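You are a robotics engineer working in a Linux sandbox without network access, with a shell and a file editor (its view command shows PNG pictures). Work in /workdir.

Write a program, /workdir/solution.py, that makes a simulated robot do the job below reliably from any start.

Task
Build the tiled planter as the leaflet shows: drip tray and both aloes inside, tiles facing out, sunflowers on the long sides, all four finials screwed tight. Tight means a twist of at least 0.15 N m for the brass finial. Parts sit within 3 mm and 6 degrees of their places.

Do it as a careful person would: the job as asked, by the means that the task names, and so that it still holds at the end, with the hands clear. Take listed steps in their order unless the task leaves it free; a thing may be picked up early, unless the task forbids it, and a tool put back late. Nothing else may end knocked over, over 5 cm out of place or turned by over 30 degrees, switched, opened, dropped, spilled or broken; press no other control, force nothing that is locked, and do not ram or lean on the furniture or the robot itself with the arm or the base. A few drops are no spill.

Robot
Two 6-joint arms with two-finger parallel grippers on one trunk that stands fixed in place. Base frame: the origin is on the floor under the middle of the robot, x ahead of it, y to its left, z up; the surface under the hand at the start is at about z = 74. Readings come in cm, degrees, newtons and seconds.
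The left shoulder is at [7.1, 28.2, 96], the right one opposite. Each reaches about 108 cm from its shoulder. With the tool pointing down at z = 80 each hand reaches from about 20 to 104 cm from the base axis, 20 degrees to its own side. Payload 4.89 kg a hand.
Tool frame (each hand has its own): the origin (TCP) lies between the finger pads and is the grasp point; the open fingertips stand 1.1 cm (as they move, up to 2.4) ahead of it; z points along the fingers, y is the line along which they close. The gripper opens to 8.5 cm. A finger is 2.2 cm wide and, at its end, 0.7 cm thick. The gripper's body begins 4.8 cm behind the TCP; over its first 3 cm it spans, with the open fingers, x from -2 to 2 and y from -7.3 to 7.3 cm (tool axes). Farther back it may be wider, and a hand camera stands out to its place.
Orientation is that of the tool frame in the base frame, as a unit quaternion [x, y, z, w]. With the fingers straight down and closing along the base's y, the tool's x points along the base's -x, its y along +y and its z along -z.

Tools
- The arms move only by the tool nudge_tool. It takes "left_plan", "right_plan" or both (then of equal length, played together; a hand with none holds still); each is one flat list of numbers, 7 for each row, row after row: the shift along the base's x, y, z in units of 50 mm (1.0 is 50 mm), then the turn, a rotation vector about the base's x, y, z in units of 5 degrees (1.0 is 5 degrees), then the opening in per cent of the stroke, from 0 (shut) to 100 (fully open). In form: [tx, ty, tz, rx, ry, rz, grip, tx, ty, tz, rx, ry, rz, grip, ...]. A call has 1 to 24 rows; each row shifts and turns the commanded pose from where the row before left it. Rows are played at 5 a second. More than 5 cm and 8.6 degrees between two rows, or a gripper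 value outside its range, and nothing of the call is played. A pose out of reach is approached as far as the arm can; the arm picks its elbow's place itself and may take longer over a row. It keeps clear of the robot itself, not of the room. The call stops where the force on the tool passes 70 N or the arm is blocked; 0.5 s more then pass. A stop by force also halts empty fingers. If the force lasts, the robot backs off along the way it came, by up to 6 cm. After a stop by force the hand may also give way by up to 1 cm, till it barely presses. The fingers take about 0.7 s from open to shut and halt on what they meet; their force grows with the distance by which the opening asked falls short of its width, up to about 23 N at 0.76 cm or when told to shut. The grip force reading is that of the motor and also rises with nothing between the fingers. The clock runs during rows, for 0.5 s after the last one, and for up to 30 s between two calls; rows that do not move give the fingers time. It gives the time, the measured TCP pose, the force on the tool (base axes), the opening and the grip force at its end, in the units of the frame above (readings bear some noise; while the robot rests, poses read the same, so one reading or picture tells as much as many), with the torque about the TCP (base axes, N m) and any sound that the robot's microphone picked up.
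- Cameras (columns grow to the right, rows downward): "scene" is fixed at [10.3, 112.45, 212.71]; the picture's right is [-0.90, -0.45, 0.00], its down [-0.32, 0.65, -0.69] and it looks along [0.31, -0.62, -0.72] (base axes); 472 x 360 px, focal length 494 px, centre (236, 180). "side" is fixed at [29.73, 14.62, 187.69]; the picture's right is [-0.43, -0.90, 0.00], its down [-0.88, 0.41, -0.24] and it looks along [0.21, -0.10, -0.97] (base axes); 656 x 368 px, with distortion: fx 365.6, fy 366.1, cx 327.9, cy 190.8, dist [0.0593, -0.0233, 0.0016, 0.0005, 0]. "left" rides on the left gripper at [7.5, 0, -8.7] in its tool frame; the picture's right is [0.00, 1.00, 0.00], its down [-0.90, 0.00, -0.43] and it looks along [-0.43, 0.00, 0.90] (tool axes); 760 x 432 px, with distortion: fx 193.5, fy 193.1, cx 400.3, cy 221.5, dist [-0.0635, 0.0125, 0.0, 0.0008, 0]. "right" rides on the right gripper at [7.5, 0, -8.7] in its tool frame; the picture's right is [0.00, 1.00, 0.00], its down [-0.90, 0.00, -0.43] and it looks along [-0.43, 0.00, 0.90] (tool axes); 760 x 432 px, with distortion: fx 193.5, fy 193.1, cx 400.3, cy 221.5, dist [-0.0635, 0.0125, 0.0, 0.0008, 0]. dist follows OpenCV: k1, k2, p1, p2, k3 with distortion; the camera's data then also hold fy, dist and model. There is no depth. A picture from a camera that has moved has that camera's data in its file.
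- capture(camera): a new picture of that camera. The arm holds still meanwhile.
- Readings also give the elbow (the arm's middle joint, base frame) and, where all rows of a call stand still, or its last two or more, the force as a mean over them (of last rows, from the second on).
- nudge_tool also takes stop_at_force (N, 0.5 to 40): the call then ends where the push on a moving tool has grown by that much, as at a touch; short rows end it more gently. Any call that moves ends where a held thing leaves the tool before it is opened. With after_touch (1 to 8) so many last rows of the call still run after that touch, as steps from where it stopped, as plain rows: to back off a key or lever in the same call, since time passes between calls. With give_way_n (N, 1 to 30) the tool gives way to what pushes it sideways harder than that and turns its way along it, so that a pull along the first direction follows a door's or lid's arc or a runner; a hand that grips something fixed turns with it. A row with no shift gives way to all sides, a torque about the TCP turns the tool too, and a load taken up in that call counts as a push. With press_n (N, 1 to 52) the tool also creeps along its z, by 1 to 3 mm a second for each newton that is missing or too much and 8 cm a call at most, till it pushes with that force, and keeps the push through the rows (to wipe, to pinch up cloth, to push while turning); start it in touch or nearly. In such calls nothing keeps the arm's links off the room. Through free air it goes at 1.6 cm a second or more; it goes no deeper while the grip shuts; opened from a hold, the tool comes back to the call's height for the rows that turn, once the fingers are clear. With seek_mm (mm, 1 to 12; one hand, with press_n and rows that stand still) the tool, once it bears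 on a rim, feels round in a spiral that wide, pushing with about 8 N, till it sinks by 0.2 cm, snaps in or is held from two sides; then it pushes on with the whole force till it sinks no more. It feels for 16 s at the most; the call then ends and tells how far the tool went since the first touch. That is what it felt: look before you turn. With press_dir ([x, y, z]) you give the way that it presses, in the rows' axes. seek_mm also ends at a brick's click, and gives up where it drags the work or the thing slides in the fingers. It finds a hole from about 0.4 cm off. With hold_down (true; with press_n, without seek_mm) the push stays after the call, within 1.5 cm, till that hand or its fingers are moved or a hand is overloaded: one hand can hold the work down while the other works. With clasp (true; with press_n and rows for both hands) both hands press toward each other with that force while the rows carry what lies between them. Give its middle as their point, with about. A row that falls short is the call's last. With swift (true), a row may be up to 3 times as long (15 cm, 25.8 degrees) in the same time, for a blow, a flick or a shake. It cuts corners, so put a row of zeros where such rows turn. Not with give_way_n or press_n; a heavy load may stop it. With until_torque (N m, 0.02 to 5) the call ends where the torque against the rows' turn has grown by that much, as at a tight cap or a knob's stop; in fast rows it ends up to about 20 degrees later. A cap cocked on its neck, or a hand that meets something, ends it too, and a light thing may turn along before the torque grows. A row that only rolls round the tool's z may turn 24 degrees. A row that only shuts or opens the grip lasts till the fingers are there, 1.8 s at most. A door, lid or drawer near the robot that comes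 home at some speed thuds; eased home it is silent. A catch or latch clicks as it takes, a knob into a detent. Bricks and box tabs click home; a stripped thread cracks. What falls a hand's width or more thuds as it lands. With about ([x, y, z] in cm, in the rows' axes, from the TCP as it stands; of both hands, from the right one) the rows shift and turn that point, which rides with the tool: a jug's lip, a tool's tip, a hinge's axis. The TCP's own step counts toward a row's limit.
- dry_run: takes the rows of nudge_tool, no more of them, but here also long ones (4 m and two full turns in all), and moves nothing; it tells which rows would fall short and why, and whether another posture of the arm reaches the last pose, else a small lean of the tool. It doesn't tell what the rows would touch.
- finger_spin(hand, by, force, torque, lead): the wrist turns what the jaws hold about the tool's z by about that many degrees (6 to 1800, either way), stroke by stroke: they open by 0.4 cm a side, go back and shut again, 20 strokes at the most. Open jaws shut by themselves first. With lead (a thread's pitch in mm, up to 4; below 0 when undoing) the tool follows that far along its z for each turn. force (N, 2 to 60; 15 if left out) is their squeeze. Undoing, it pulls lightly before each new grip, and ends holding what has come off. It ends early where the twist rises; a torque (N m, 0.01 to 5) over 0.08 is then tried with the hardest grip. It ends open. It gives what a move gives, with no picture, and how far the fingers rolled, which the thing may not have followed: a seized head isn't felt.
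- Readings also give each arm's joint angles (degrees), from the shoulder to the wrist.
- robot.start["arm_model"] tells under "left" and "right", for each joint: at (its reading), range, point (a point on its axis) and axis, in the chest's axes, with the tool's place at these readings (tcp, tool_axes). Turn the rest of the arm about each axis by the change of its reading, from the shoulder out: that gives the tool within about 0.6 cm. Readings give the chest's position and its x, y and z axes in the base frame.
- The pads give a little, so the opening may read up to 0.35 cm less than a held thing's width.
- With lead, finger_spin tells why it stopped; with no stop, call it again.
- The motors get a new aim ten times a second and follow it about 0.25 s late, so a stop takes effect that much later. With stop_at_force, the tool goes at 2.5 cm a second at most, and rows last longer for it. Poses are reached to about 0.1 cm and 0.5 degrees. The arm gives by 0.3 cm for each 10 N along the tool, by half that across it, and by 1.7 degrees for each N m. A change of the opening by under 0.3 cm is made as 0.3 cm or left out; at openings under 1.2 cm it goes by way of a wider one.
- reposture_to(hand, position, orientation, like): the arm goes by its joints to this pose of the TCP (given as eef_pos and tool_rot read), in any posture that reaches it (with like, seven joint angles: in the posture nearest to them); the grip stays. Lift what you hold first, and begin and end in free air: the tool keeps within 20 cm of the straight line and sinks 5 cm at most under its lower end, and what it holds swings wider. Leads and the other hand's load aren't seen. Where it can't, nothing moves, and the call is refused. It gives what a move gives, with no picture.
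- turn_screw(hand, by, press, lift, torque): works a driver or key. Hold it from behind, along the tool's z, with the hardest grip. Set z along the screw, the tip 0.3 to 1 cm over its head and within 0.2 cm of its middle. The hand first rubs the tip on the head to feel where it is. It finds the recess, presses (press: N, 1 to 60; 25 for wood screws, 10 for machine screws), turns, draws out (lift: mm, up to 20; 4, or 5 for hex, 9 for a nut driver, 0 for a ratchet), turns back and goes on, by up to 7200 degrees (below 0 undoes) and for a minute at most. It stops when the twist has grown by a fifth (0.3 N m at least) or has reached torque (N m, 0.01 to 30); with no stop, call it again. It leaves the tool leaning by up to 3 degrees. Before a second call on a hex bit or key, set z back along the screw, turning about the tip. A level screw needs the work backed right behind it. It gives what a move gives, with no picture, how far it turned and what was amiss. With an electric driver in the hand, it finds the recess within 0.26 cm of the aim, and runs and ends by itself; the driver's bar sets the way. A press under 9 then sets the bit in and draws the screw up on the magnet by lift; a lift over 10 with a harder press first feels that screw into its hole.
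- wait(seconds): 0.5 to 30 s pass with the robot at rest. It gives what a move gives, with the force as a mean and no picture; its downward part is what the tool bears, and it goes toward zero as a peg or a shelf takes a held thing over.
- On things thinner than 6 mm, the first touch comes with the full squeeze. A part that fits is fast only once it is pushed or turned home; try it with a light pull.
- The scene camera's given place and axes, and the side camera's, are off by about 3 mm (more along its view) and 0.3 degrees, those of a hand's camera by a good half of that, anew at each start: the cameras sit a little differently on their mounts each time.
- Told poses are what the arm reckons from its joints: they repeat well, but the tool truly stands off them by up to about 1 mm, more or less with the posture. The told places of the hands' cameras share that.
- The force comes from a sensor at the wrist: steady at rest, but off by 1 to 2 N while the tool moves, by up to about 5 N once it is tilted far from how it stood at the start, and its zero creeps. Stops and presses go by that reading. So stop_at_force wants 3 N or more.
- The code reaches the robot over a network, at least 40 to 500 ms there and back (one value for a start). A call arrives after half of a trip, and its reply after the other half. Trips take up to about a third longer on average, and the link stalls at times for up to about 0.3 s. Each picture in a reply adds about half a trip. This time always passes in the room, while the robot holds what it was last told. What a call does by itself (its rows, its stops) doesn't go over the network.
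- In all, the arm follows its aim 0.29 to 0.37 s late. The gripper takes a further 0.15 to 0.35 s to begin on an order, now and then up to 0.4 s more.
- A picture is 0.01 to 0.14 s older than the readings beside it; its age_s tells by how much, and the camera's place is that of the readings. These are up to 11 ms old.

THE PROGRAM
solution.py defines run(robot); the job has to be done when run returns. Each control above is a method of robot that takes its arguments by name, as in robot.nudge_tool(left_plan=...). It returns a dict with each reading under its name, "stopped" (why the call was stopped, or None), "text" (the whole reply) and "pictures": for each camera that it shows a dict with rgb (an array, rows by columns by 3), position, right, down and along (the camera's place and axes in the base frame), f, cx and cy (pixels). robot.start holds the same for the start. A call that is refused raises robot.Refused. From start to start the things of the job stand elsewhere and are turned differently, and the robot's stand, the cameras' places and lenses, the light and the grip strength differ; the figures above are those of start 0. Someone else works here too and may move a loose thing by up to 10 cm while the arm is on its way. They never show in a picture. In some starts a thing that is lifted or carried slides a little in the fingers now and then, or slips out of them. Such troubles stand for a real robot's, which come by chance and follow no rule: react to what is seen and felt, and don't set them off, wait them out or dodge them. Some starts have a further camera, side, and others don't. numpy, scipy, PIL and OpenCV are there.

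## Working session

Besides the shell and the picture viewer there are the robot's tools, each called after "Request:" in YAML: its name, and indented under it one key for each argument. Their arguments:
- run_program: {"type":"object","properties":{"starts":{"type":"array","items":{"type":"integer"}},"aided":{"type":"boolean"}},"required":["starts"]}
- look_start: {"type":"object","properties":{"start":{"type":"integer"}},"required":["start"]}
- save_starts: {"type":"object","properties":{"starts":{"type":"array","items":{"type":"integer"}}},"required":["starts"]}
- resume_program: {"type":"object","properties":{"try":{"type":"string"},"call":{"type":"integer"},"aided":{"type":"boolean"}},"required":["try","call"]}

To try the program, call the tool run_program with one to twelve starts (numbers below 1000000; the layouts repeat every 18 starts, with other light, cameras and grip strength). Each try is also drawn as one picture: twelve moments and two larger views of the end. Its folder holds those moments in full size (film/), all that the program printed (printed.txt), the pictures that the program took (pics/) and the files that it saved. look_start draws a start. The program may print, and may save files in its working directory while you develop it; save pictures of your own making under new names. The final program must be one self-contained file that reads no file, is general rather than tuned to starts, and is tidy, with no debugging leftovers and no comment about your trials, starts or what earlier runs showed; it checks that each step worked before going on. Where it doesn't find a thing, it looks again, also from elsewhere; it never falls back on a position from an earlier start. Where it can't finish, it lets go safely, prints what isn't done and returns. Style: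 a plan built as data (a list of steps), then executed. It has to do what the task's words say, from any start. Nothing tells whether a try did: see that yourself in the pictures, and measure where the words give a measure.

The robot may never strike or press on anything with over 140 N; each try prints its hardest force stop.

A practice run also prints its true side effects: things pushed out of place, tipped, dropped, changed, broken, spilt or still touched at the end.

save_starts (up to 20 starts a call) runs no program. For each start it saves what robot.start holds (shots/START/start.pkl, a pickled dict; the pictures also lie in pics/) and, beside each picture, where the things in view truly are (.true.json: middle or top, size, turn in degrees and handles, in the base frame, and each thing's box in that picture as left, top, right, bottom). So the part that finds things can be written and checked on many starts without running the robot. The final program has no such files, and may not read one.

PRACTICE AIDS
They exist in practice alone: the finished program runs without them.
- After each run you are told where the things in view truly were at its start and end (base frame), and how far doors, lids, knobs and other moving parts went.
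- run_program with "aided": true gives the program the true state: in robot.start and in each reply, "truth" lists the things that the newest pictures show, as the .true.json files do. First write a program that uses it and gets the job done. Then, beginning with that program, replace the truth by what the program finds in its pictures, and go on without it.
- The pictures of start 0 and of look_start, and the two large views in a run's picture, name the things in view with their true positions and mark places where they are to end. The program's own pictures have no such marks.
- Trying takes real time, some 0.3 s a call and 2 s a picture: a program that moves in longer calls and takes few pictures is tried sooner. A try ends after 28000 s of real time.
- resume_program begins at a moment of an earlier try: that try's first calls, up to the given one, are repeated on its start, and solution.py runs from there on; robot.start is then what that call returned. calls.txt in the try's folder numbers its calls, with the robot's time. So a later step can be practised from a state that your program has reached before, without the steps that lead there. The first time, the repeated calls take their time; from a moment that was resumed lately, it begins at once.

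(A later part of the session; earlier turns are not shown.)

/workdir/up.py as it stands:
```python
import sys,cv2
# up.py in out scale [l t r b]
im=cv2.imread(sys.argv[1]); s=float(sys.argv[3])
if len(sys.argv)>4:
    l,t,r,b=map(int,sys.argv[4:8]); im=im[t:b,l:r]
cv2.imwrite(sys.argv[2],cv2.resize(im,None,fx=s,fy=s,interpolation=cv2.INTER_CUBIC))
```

View /workdir/v/a.png

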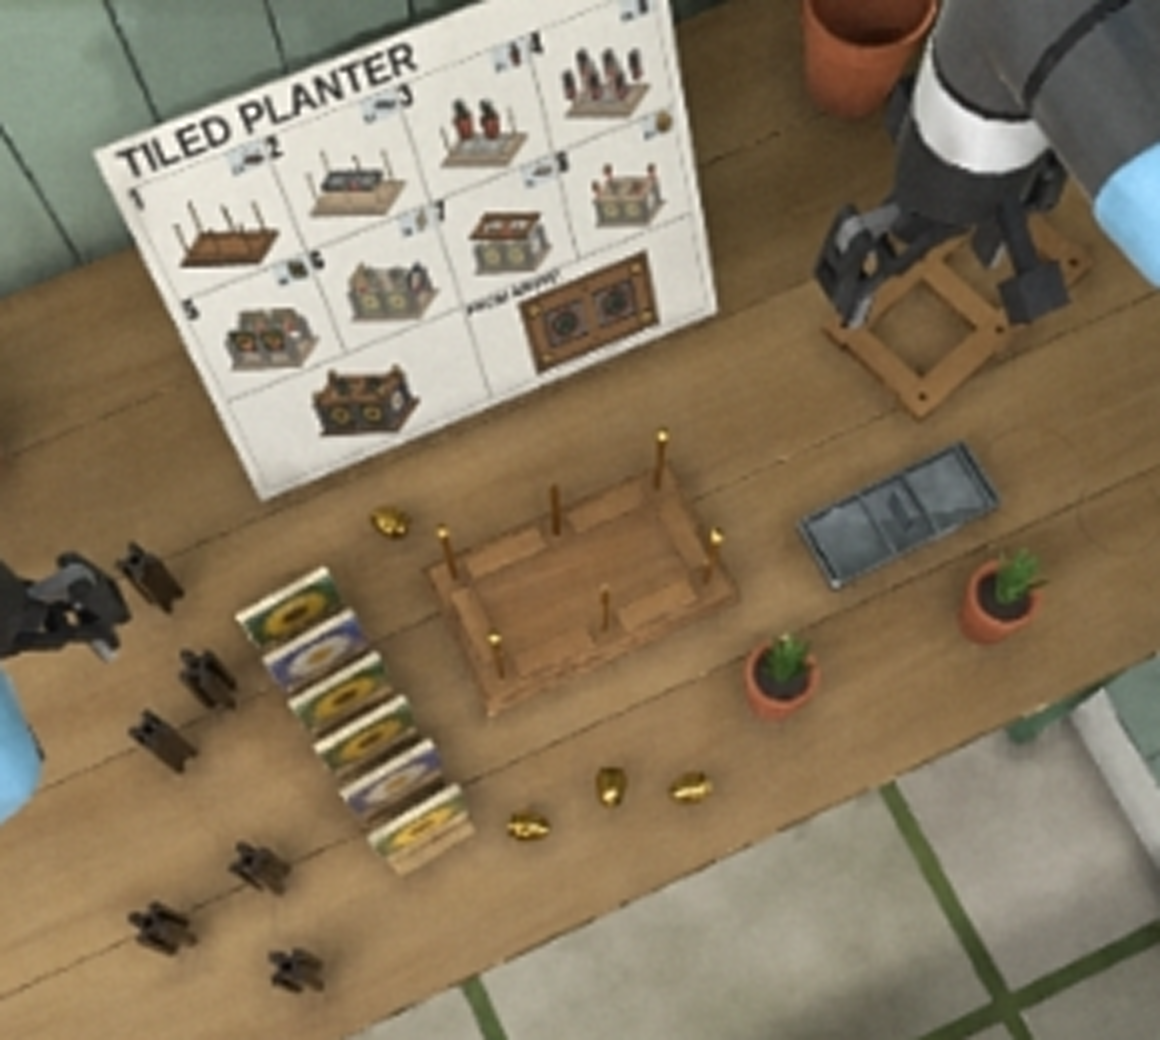

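View /workdir/v/b.png

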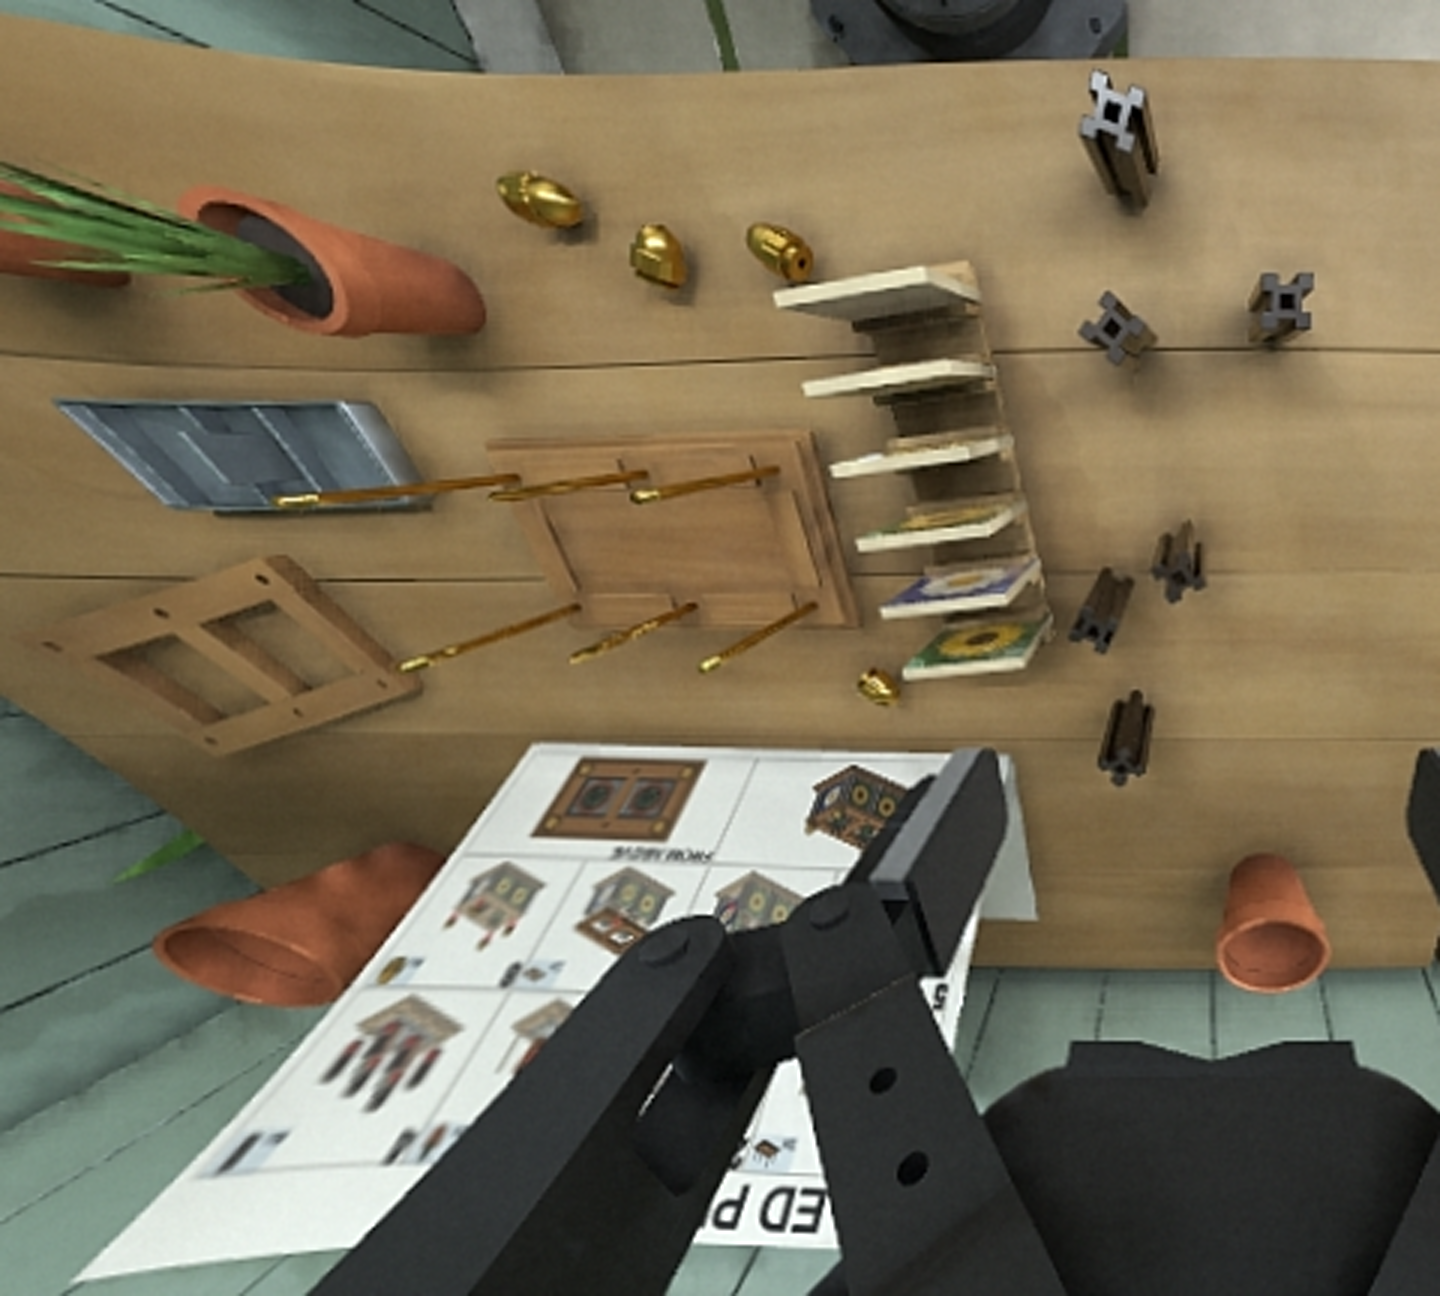

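```bash
cd /workdir; python3 -c "
import json,glob,collections
for s in range(10,18):
    print('---',s)
    seen={}
    for c in ['scene','side','left','right']:
        for t in json.load(open(f'shots/{s}/pics/000_{c}.true.json'))['things']:
            seen[(t['name'],tuple(t['centre']))]=t
    g=collections.defaultdict(list)
    for k,t in seen.items(): g[t['name']].append((t['centre'][:2],t['yaw']))
    for n,v in g.items(): print(n,v)
"
python3 -c "
import cv2,numpy as np,pickle
for g in range(3):
    ims=[]
    for s in range(6*g,6*g+6):
        im=cv2.imread(f'shots/{s}/pics/000_side.png'); 
        d=pickle.load(open(f'shots/{s}/start.pkl','rb'))
        print(s,{c:p['rgb'].shape for c,p in d['pictures'].items()},d['left_eef_pos'],d['right_eef_pos'],d['chest position'],d['pictures']['side']['position'],d['pictures']['scene']['position'],d['pictures']['left']['f'],d['pictures']['right']['f'])
        im=cv2.resize(im,(984,552),interpolation=cv2.INTER_CUBIC); cv2.putText(im,str(s),(10,40),0,1.3,(0,0,255),2); ims.append(im)
    cv2.imwrite(f'v/g{g}.png',np.vstack([np.hstack(ims[i:i+2]) for i in (0,2,4)]))
"
```

```text
--- 10
planter base [([76.2, 3.5], 11.0)]
grooved post [([62.8, 42.5], -125.0), ([75.7, 41.5], -140.0), ([80.1, 30.4], 3.0), ([87.3, 38.4], 85.0), ([87.0, 29.5], 86.0), ([86.4, 45.4], 86.0)]
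sunflower tile [([65.2, 22.9], -95.0), ([73.2, 22.1], -95.0), ([77.2, 21.7], -95.0), ([85.1, 21.0], -95.0)]
daisy tile [([69.2, 22.5], -95.0), ([81.2, 21.3], -95.0)]
zinc drip tray [([73.1, -22.2], -86.0)]
potted aloe [([55.8, 7.8], -17.0), ([60.7, -21.0], 81.0)]
--- 11
planter base [([80.4, -5.0], 95.0)]
grooved post [([57.7, 31.1], -65.0), ([88.4, 24.6], -60.0), ([77.5, 40.4], 10.0), ([81.0, 26.0], -129.0), ([57.6, 7.4], 85.0), ([78.4, 35.6], -171.0)]
sunflower tile [([56.2, 17.3], -88.0), ([64.2, 17.6], -88.0), ([68.2, 17.8], -88.0), ([76.2, 18.1], -88.0)]
daisy tile [([60.2, 17.4], -88.0), ([72.2, 17.9], -88.0)]
zinc drip tray [([67.1, -29.7], -87.0)]
potted aloe [([64.2, -46.4], -38.0), ([55.1, -23.8], 141.0)]
--- 12
planter base [([76.6, 3.0], -93.0)]
grooved post [([73.9, 32.3], 87.0), ([65.6, 40.7], 83.0), ([63.9, 47.2], -16.0), ([57.5, 31.4], 110.0), ([62.6, 8.3], 180.0), ([60.5, 24.8], 155.0)]
sunflower tile [([67.0, 24.3], -92.0), ([75.0, 24.0], -92.0), ([79.0, 23.9], -92.0), ([87.0, 23.6], -92.0)]
daisy tile [([71.0, 24.1], -92.0), ([83.0, 23.7], -92.0)]
zinc drip tray [([72.6, -22.6], -113.0)]
potted aloe [([59.9, -19.3], -48.0), ([61.4, -28.5], -25.0)]
--- 13
planter base [([75.3, -9.3], -82.0)]
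grooved post [([51.3, 26.7], -125.0), ([81.1, 25.4], -12.0), ([77.8, 6.2], 23.0), ([64.2, 21.9], 21.0), ([56.1, 34.4], 138.0), ([50.3, 11.5], 71.0)]
sunflower tile [([55.5, 13.5], -90.0), ([63.5, 13.5], -90.0), ([67.5, 13.5], -90.0), ([75.5, 13.5], -90.0)]
daisy tile [([59.5, 13.5], -90.0), ([71.5, 13.5], -90.0)]
zinc drip tray [([60.3, -38.5], -102.0)]
potted aloe [([48.8, -19.5], 145.0), ([62.2, -16.3], 173.0)]
--- 14
planter base [([78.0, -12.4], -104.0)]
grooved post [([59.7, -1.2], -159.0), ([60.6, 26.8], -168.0), ([88.8, 4.8], 145.0), ([65.3, 18.7], 36.0), ([65.3, 34.6], -35.0), ([89.0, 14.9], 2.0)]
sunflower tile [([60.3, 6.4], -91.0), ([68.3, 6.2], -91.0), ([72.3, 6.2], -91.0), ([80.3, 6.0], -91.0)]
daisy tile [([64.3, 6.3], -91.0), ([76.3, 6.1], -91.0)]
zinc drip tray [([65.0, -43.0], -91.0)]
potted aloe [([59.1, -17.4], 63.0), ([56.2, -33.0], -85.0)]
--- 15
planter base [([65.7, -6.0], -2.0)]
grooved post [([63.3, 5.2], 170.0), ([57.5, 39.7], -74.0), ([73.2, 7.7], -71.0), ([45.8, 0.0], -16.0), ([60.4, 32.6], 0.0), ([55.4, 30.6], -58.0)]
sunflower tile [([50.2, 22.7], -100.0), ([58.1, 21.2], -100.0), ([62.0, 20.5], -100.0), ([69.9, 19.1], -100.0)]
daisy tile [([54.1, 22.0], -100.0), ([65.9, 19.8], -100.0)]
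zinc drip tray [([60.1, -29.0], -86.0)]
potted aloe [([43.0, -12.6], -71.0), ([46.1, -36.2], 39.0)]
--- 16
planter base [([65.8, 3.5], 58.0)]
grooved post [([65.1, 45.3], 167.0), ([83.7, 37.3], 124.0), ([76.4, 44.9], -35.0), ([50.2, 38.5], -24.0), ([75.4, 39.4], -105.0), ([44.0, 13.9], 99.0)]
sunflower tile [([50.7, 27.9], -99.0), ([58.6, 26.7], -99.0), ([62.6, 26.1], -99.0), ([70.5, 24.9], -99.0)]
daisy tile [([54.7, 27.3], -99.0), ([66.6, 25.5], -99.0)]
zinc drip tray [([55.7, -23.0], -87.0)]
potted aloe [([53.3, -39.9], 54.0), ([45.9, -1.6], 176.0)]
--- 17
planter base [([73.3, -6.0], -6.0)]
grooved post [([70.1, 39.9], 133.0), ([92.3, 32.0], 143.0), ([83.8, 7.6], 125.0), ([65.3, 34.1], -75.0), ([74.9, 44.9], 140.0), ([90.6, 21.8], -1.0)]
sunflower tile [([61.3, 26.8], -97.0), ([69.2, 25.8], -97.0), ([73.2, 25.4], -97.0), ([81.1, 24.4], -97.0)]
daisy tile [([65.2, 26.3], -97.0), ([77.1, 24.9], -97.0)]
zinc drip tray [([68.7, -27.4], -88.0)]
potted aloe [([56.5, -20.1], -52.0), ([64.2, -42.6], -97.0)]
0 {'scene': (360, 472, 3), 'right': (432, 760, 3), 'left': (432, 760, 3), 'side': (368, 656, 3)} [67.28, 33.51, 104.63] [66.37, -25.18, 107.55] [0.01, -0.01, 96.0] [ 29.73  14.62 187.69] [ 10.3  112.45 212.71] 193.5 193.5
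1 {'scene': (360, 472, 3), 'right': (432, 760, 3), 'left': (432, 760, 3), 'side': (368, 656, 3)} [54.2, 14.19, 106.34] [63.55, -40.2, 105.08] [-0.01, 0.0, 95.99] [ 27.97  64.43 153.1 ] [ 90.19  77.78 153.1 ] 193.5 193.5
2 {'scene': (360, 472, 3), 'right': (432, 760, 3), 'left': (432, 760, 3), 'side': (368, 656, 3)} [71.19, 37.95, 99.21] [55.16, -9.92, 109.3] [0.01, 0.02, 96.0] [ 49.99  -0.4  187.68] [102.5   60.02 170.73] 193.5 193.5
3 {'scene': (360, 472, 3), 'right': (432, 760, 3), 'left': (432, 760, 3), 'side': (368, 656, 3)} [57.67, 37.16, 100.88] [61.9, -17.69, 101.25] [0.0, 0.0, 95.99] [101.25 134.81 204.95] [ 61.85  77.33 156.71] 193.5 193.5
4 {'scene': (360, 472, 3), 'right': (432, 760, 3), 'left': (432, 760, 3), 'side': (368, 656, 3)} [62.78, 20.21, 101.88] [55.73, -29.53, 101.35] [0.0, 0.01, 96.01] [  7.33  83.67 188.04] [ 82.54  74.85 164.71] 193.5 193.5
5 {'scene': (360, 472, 3), 'right': (432, 760, 3), 'left': (432, 760, 3), 'side': (368, 656, 3)} [54.18, 14.29, 102.57] [66.81, -33.69, 104.96] [0.03, 0.0, 95.98] [ 44.78 -33.41 181.11] [ 81.68  65.73 198.86] 193.5 193.5
6 {'scene': (360, 472, 3), 'right': (432, 760, 3), 'left': (432, 760, 3), 'side': (368, 656, 3)} [66.57, 36.78, 104.38] [53.96, -15.21, 105.06] [-0.01, -0.01, 96.01] [ 94.21  74.37 142.36] [  6.32  61.64 142.36] 193.5 193.5
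7 {'scene': (360, 472, 3), 'right': (432, 760, 3), 'left': (432, 760, 3), 'side': (368, 656, 3)} [58.67, 30.88, 102.19] [53.35, -17.17, 99.09] [-0.01, -0.01, 95.99] [ -2.97 111.38 209.  ] [ 84.11  72.06 159.55] 193.5 193.5
8 {'scene': (360, 472, 3), 'right': (432, 760, 3), 'left': (432, 760, 3), 'side': (368, 656, 3)} [65.2, 22.0, 106.25] [71.27, -34.55, 100.7] [-0.0, -0.0, 96.01] [ 95.32  74.56 189.75] [ 15.64  34.96 164.06] 193.5 193.5
9 {'scene': (360, 472, 3), 'right': (432, 760, 3), 'left': (432, 760, 3), 'side': (368, 656, 3)} [63.46, 20.28, 99.25] [53.0, -28.36, 102.03] [0.0, 0.0, 96.01] [ 33.36 -15.72 187.38] [100.37  60.08 153.75] 193.5 193.5
10 {'scene': (360, 472, 3), 'right': (432, 760, 3), 'left': (432, 760, 3), 'side': (368, 656, 3)} [68.52, 29.9, 99.31] [60.2, -23.04, 98.62] [0.0, -0.0, 95.99] [ 51.95 -11.69 188.64] [102.51  67.72 159.77] 193.5 193.5
11 {'scene': (360, 472, 3), 'right': (432, 760, 3), 'left': (432, 760, 3), 'side': (368, 656, 3)} [53.18, 17.65, 106.31] [67.79, -38.45, 100.77] [0.0, 0.0, 95.99] [ -2.1  123.1  187.41] [ 57.14 108.07 165.88] 193.5 193.5
12 {'scene': (360, 472, 3), 'right': (432, 760, 3), 'left': (432, 760, 3), 'side': (368, 656, 3)} [56.4, 36.33, 98.46] [52.28, -20.31, 104.69] [0.01, -0.02, 95.99] [-19.5  104.78 127.43] [ 75.72  77.25 162.27] 193.5 193.5
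13 {'scene': (360, 472, 3), 'right': (432, 760, 3), 'left': (432, 760, 3), 'side': (368, 656, 3)} [54.24, 14.22, 99.16] [52.44, -34.37, 100.29] [0.02, 0.01, 96.0] [ 11.13  70.35 119.36] [ 85.87  71.02 199.78] 193.5 193.5
14 {'scene': (360, 472, 3), 'right': (432, 760, 3), 'left': (432, 760, 3), 'side': (368, 656, 3)} [54.83, 11.83, 100.86] [66.79, -43.69, 108.15] [-0.01, -0.03, 96.01] [ 44.28 -24.52 192.46] [104.64  81.85 188.2 ] 193.5 193.5
15 {'scene': (360, 472, 3), 'right': (432, 760, 3), 'left': (432, 760, 3), 'side': (368, 656, 3)} [57.89, 16.36, 104.29] [59.12, -24.75, 106.96] [0.01, -0.01, 96.0] [ 87.52  78.2  142.28] [  8.45 108.01 159.4 ] 193.5 193.5
16 {'scene': (360, 472, 3), 'right': (432, 760, 3), 'left': (432, 760, 3), 'side': (368, 656, 3)} [53.2, 32.36, 105.45] [54.83, -11.86, 103.94] [-0.01, -0.01, 95.98] [ 19.01  -0.29 180.91] [ 93.93  44.35 169.53] 193.5 193.5
17 {'scene': (360, 472, 3), 'right': (432, 760, 3), 'left': (432, 760, 3), 'side': (368, 656, 3)} [51.8, 21.36, 109.33] [53.95, -15.22, 105.14] [-0.01, -0.02, 96.0] [ 15.31  94.03 171.26] [ 94.76  91.29 185.91] 193.5 193.5
```

View /workdir/v/g0.png

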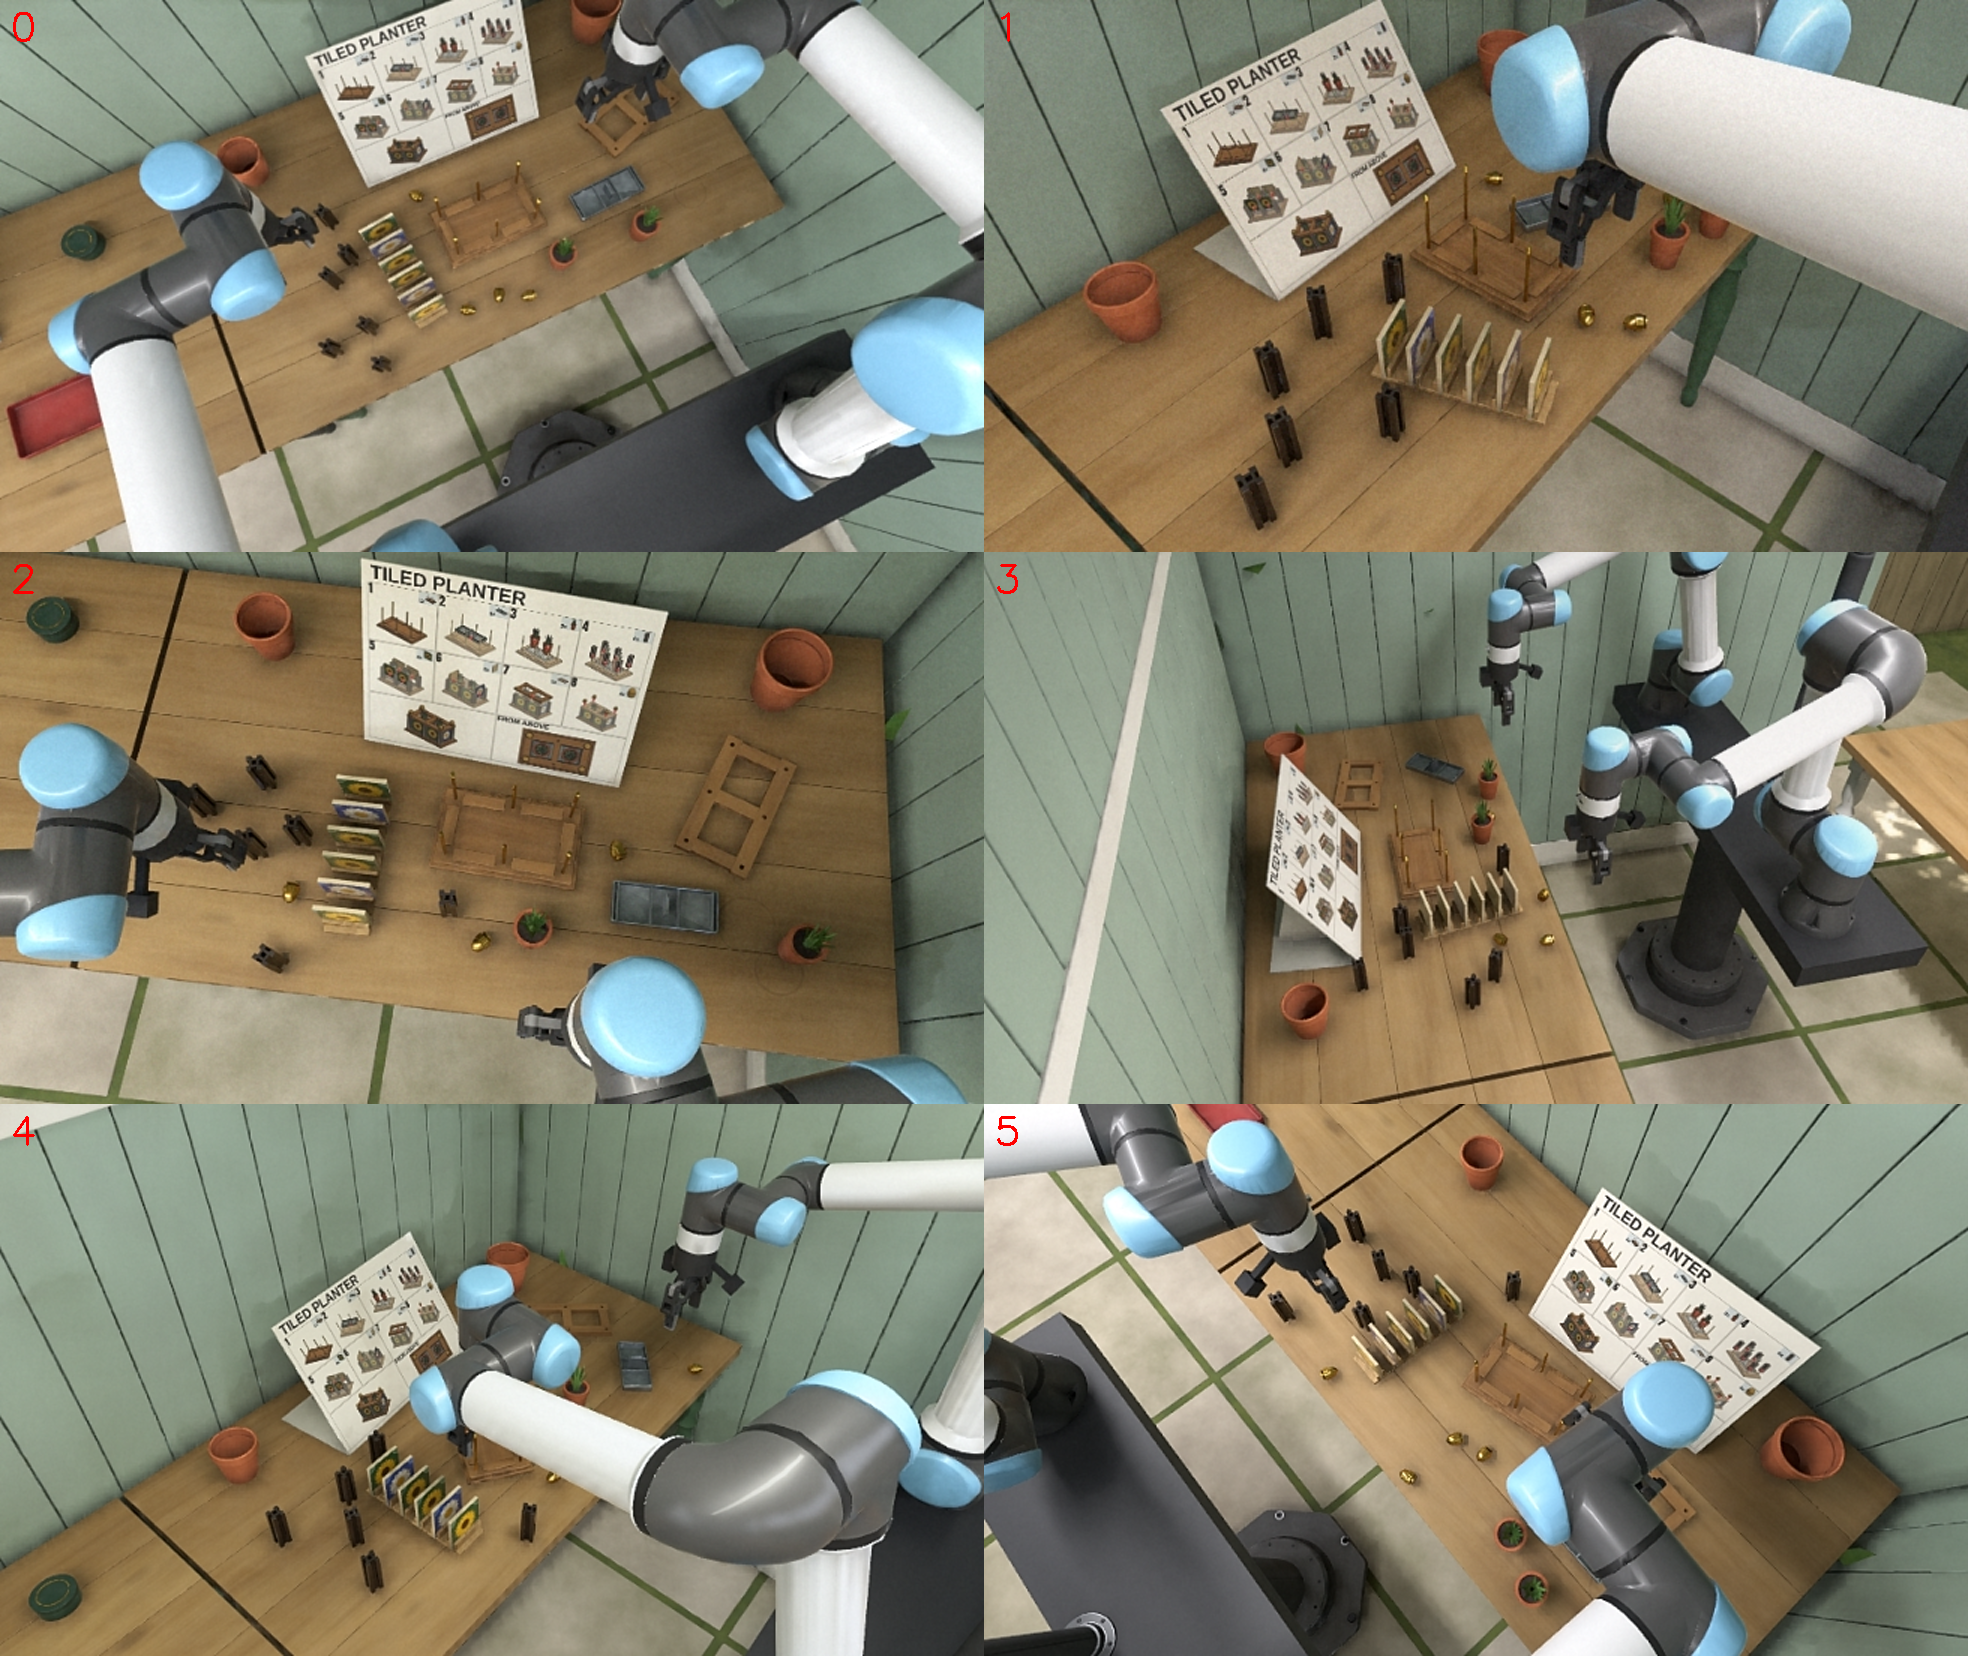

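View /workdir/v/g1.png

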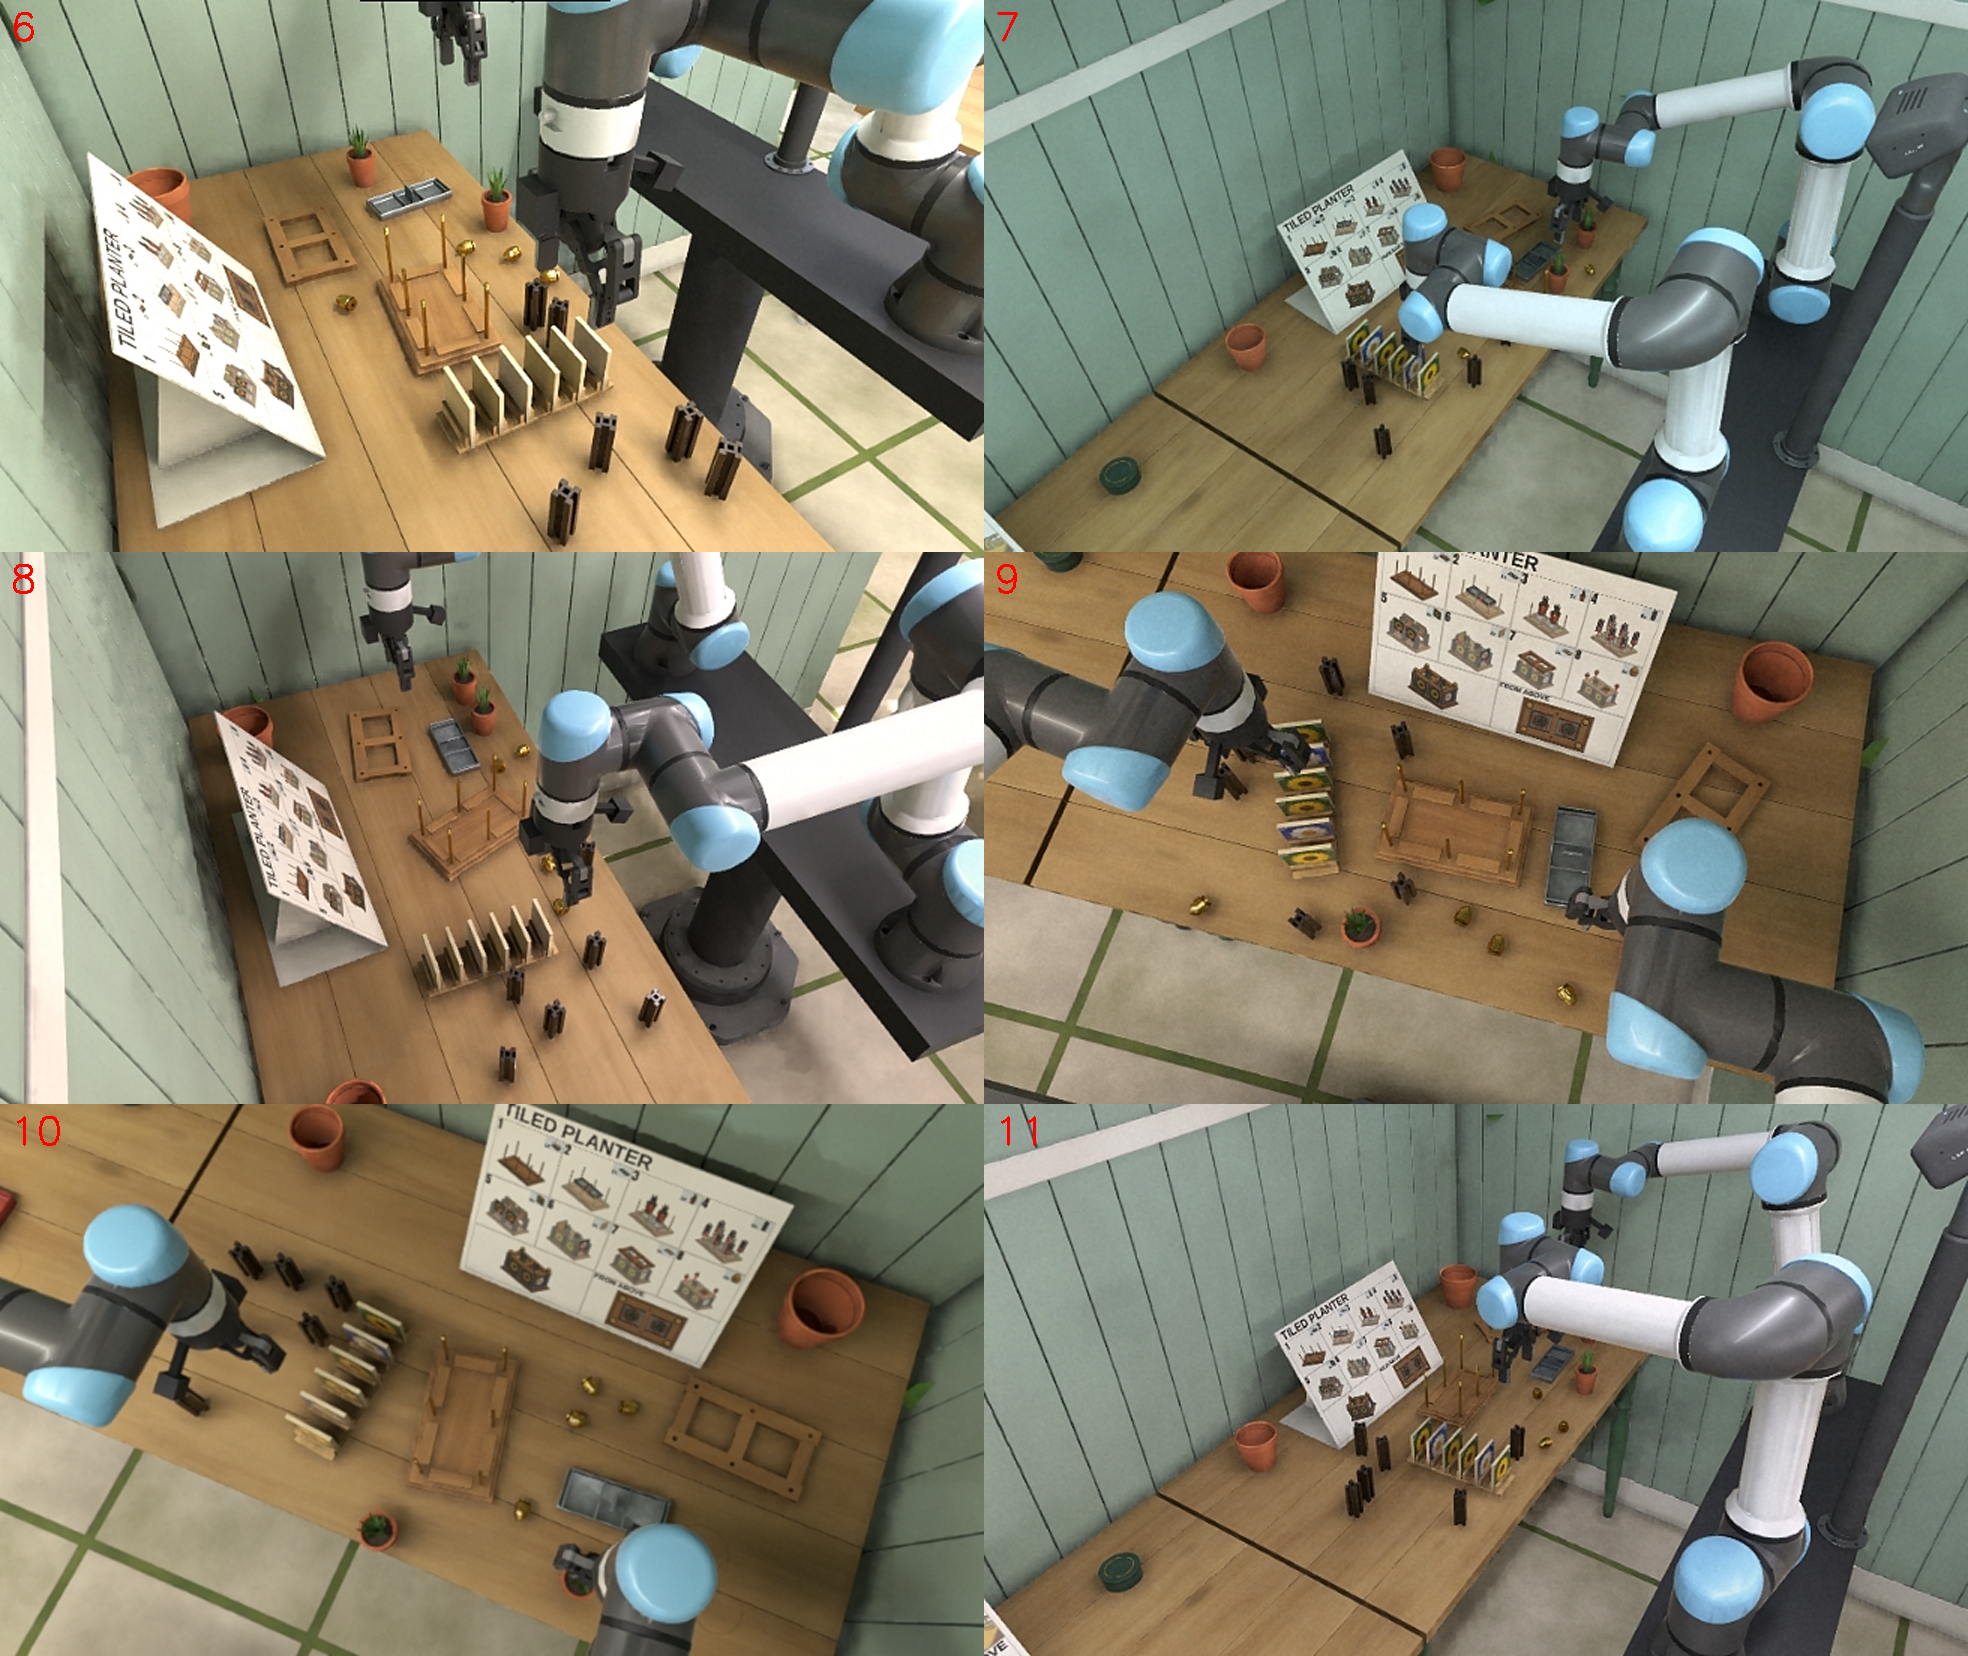

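View /workdir/v/g2.png

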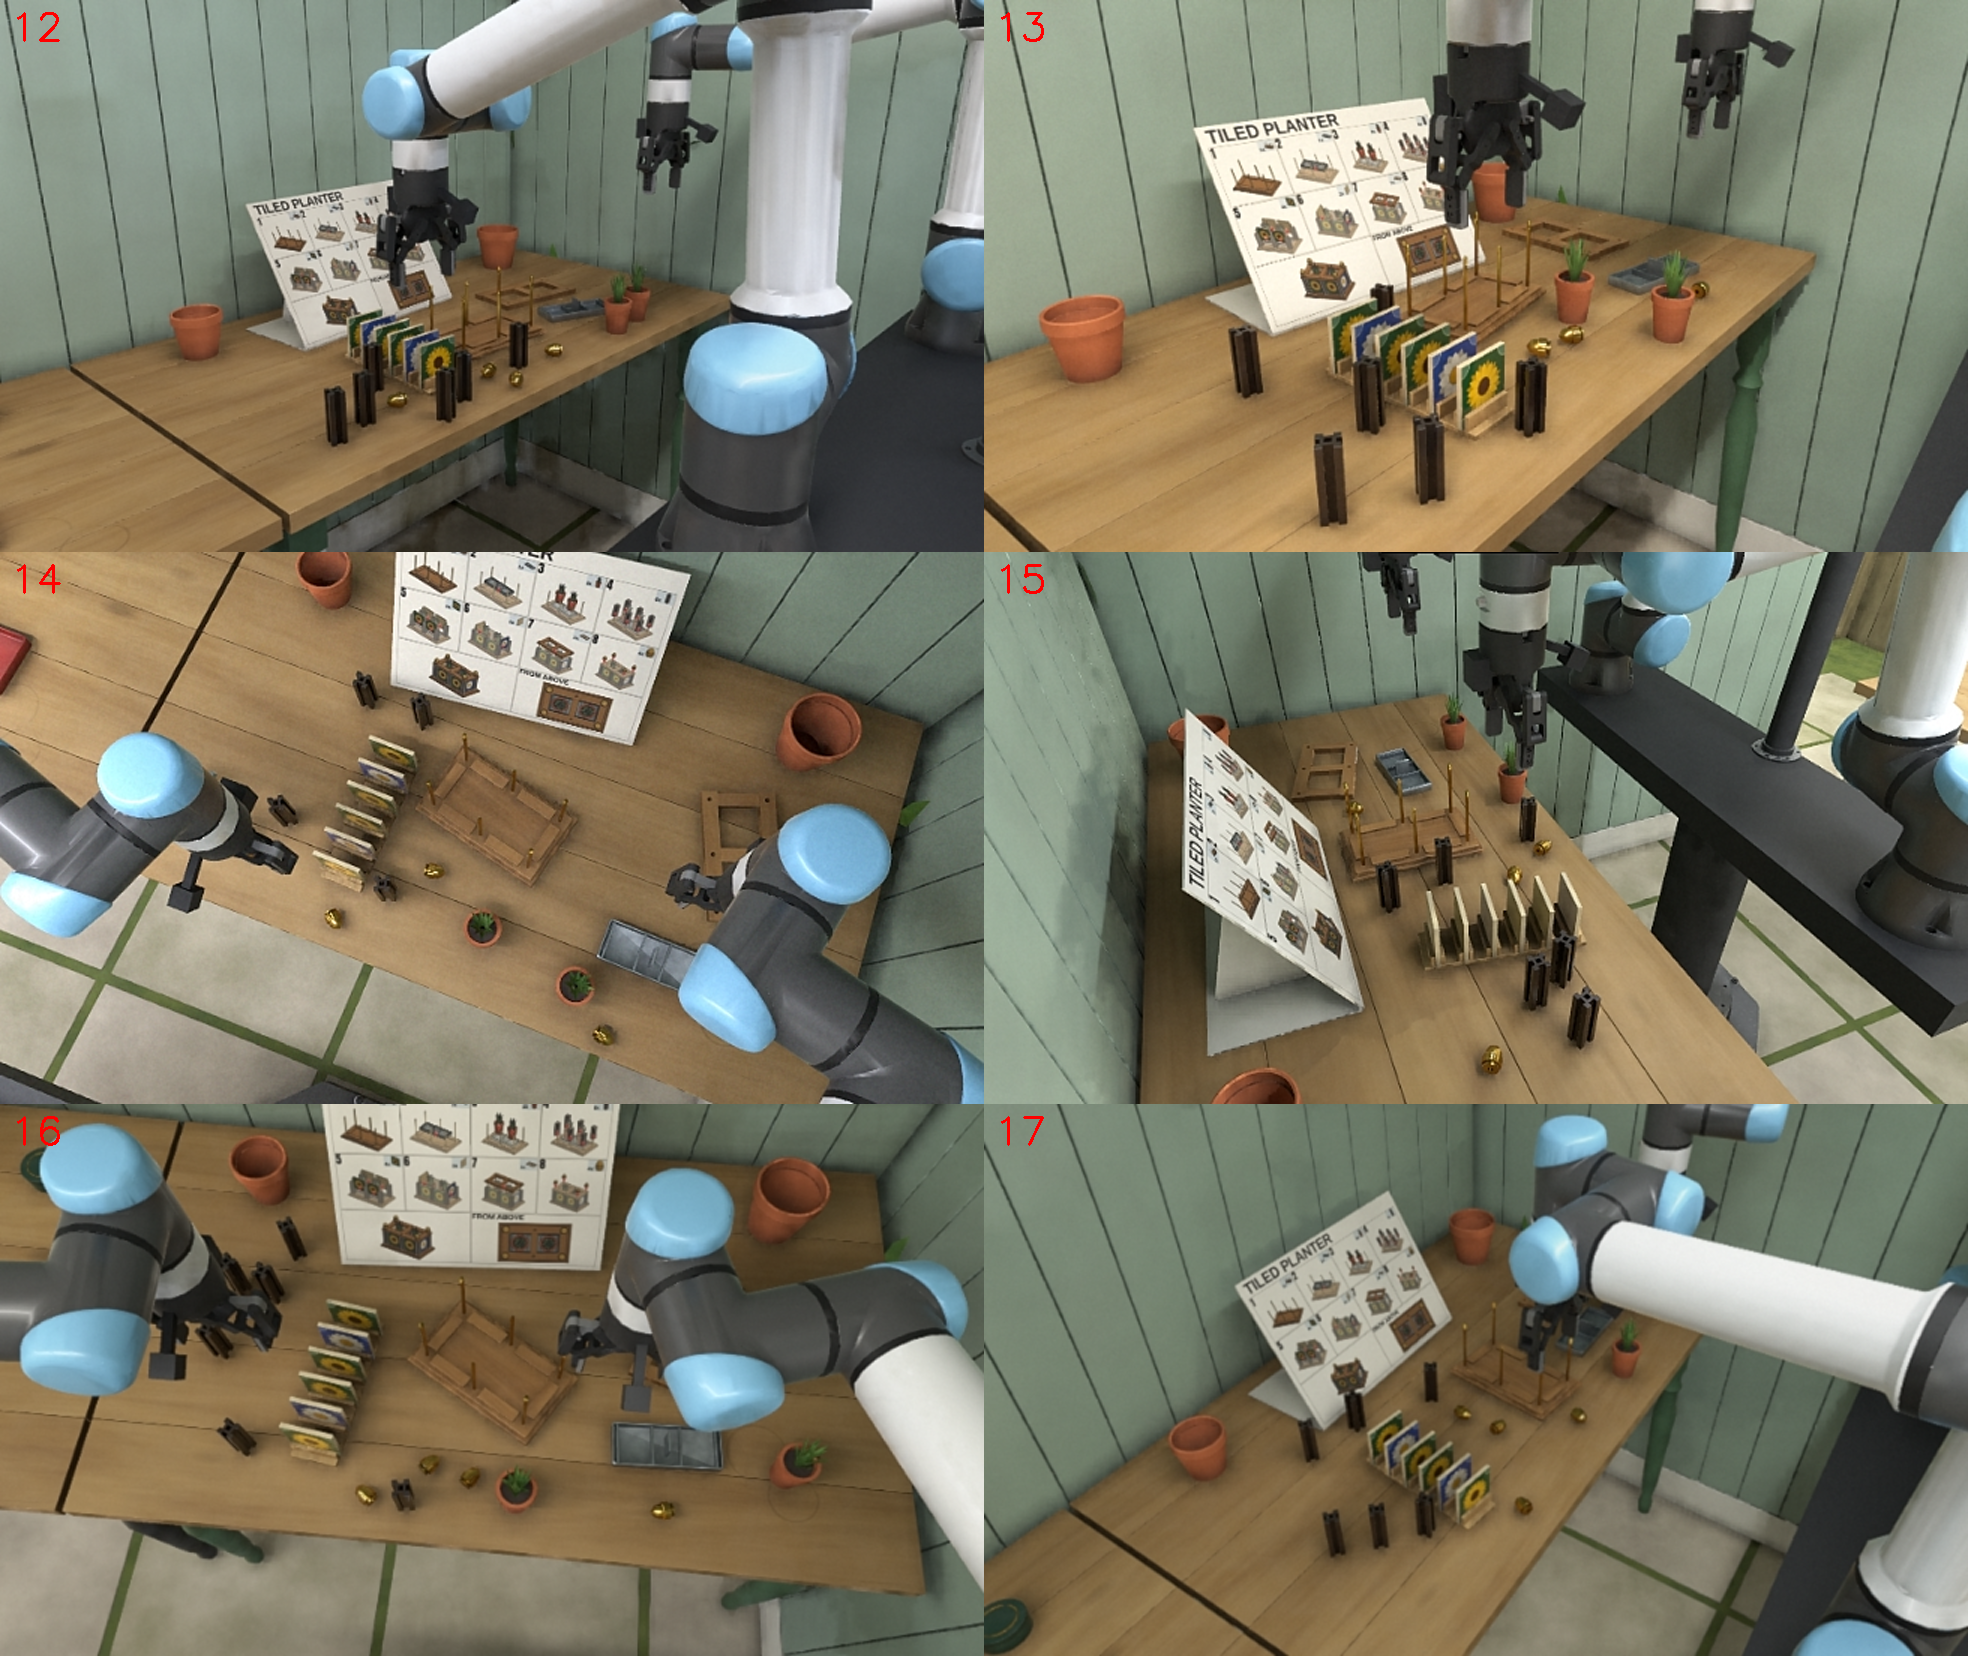

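```bash
cd /workdir; cat > solution.py <<'E'
import numpy as np, time, os, sys, pickle
from scipy.spatial.transform import Rotation as Rot
import cv2

def down(yaw, tilt=0.0):
    R = np.array([[-1.,0,0],[0,1,0],[0,0,-1]])
    return Rot.from_euler('z', yaw, degrees=True).as_matrix() @ R @ Rot.from_euler('y', tilt, degrees=True).as_matrix()

class B:
    def __init__(s, r):
        s.r=r; s.last=r.start; s.n=0
    def pose(s,h):
        return np.array(s.last[h+'_eef_pos']), Rot.from_quat(s.last[h+'_tool_rot']).as_matrix()
    def go(s,h,p,R,g=100,**k):
        p0,R0=s.pose(h); d=np.array(p)-p0; w=Rot.from_matrix(R@R0.T).as_rotvec(degrees=True)
        n=int(max(1,np.ceil(np.linalg.norm(d)/4),np.ceil(np.linalg.norm(w)/8)))
        row=list(d/n/5)+list(w/n/5)+[g]
        while n>0:
            m=min(n,24); n-=m
            t=time.time()
            s.last=s.r.nudge_tool(**{h+'_plan':[float(x) for x in row*m]},**k)
            print('go',h,np.round(p,2),'->',s.last[h+'_eef_pos'],s.last[h+'_tool_rot'],s.last['stopped'],s.last['time'],list(s.last['pictures']),round(time.time()-t,2))
    def shot(s,h,name):
        t=time.time()
        r=s.r.capture(camera=h); p=r['pictures'][h]
        print('cap',name,round(time.time()-t,2),p['position'],[k for k in r])
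        pickle.dump(r,open(name+'.pkl','wb'))
        cv2.imwrite(name+'.png',p['rgb'][:,:,::-1])

def run(robot):
    print(os.getcwd(), os.listdir('.'), os.path.exists('/workdir/up.py'), os.cpu_count())
    print([a for a in dir(robot) if not a.startswith('_')])
    b=B(robot)
    b.go('right',[66,-45,105],down(0))
    print(b.last['text'])
    b.go('left',[70,-3,100],down(0)); b.shot('left','base1')
    b.go('left',[70,-3,90],down(0)); b.shot('left','base2')
    b.go('left',[70,-3,90],down(90)); b.shot('left','base3')
    b.go('left',[70,-3,90],down(0)); 
    b.go('left',[54,4,90],down(0)); 
    b.go('left',[54,4,79],down(0)); b.shot('left','fin1')
    b.go('left',[54,4,90],down(0)); 
    b.go('left',[60,29,90],down(0)); 
    b.go('left',[60,29,85],down(0)); b.shot('left','post1')
    b.go('left',[65,18,86],down(0)); b.shot('left','tile1')
    b.go('left',[65,18,95],down(0)); 
    b.go('left',[65,40,105],down(0)); 
    b.go('right',[66,-29,95],down(0)); 
    b.go('right',[66,-29,82],down(0)); b.shot('right','tray1')
    b.go('right',[66,-29,95],down(0)); 
    b.go('right',[84,-36,95],down(0)); 
    b.go('right',[84,-36,82],down(0)); b.shot('right','frame1')
    b.go('right',[84,-36,95],down(0)); 
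    b.go('right',[76,-5,105],down(0,-60)); b.shot('right','leaf1')
    print(b.last['text'])
    print(robot.dry_run(right_plan=[0,0,1,0,0,0,100]))
E
```

```text
(no output)
```

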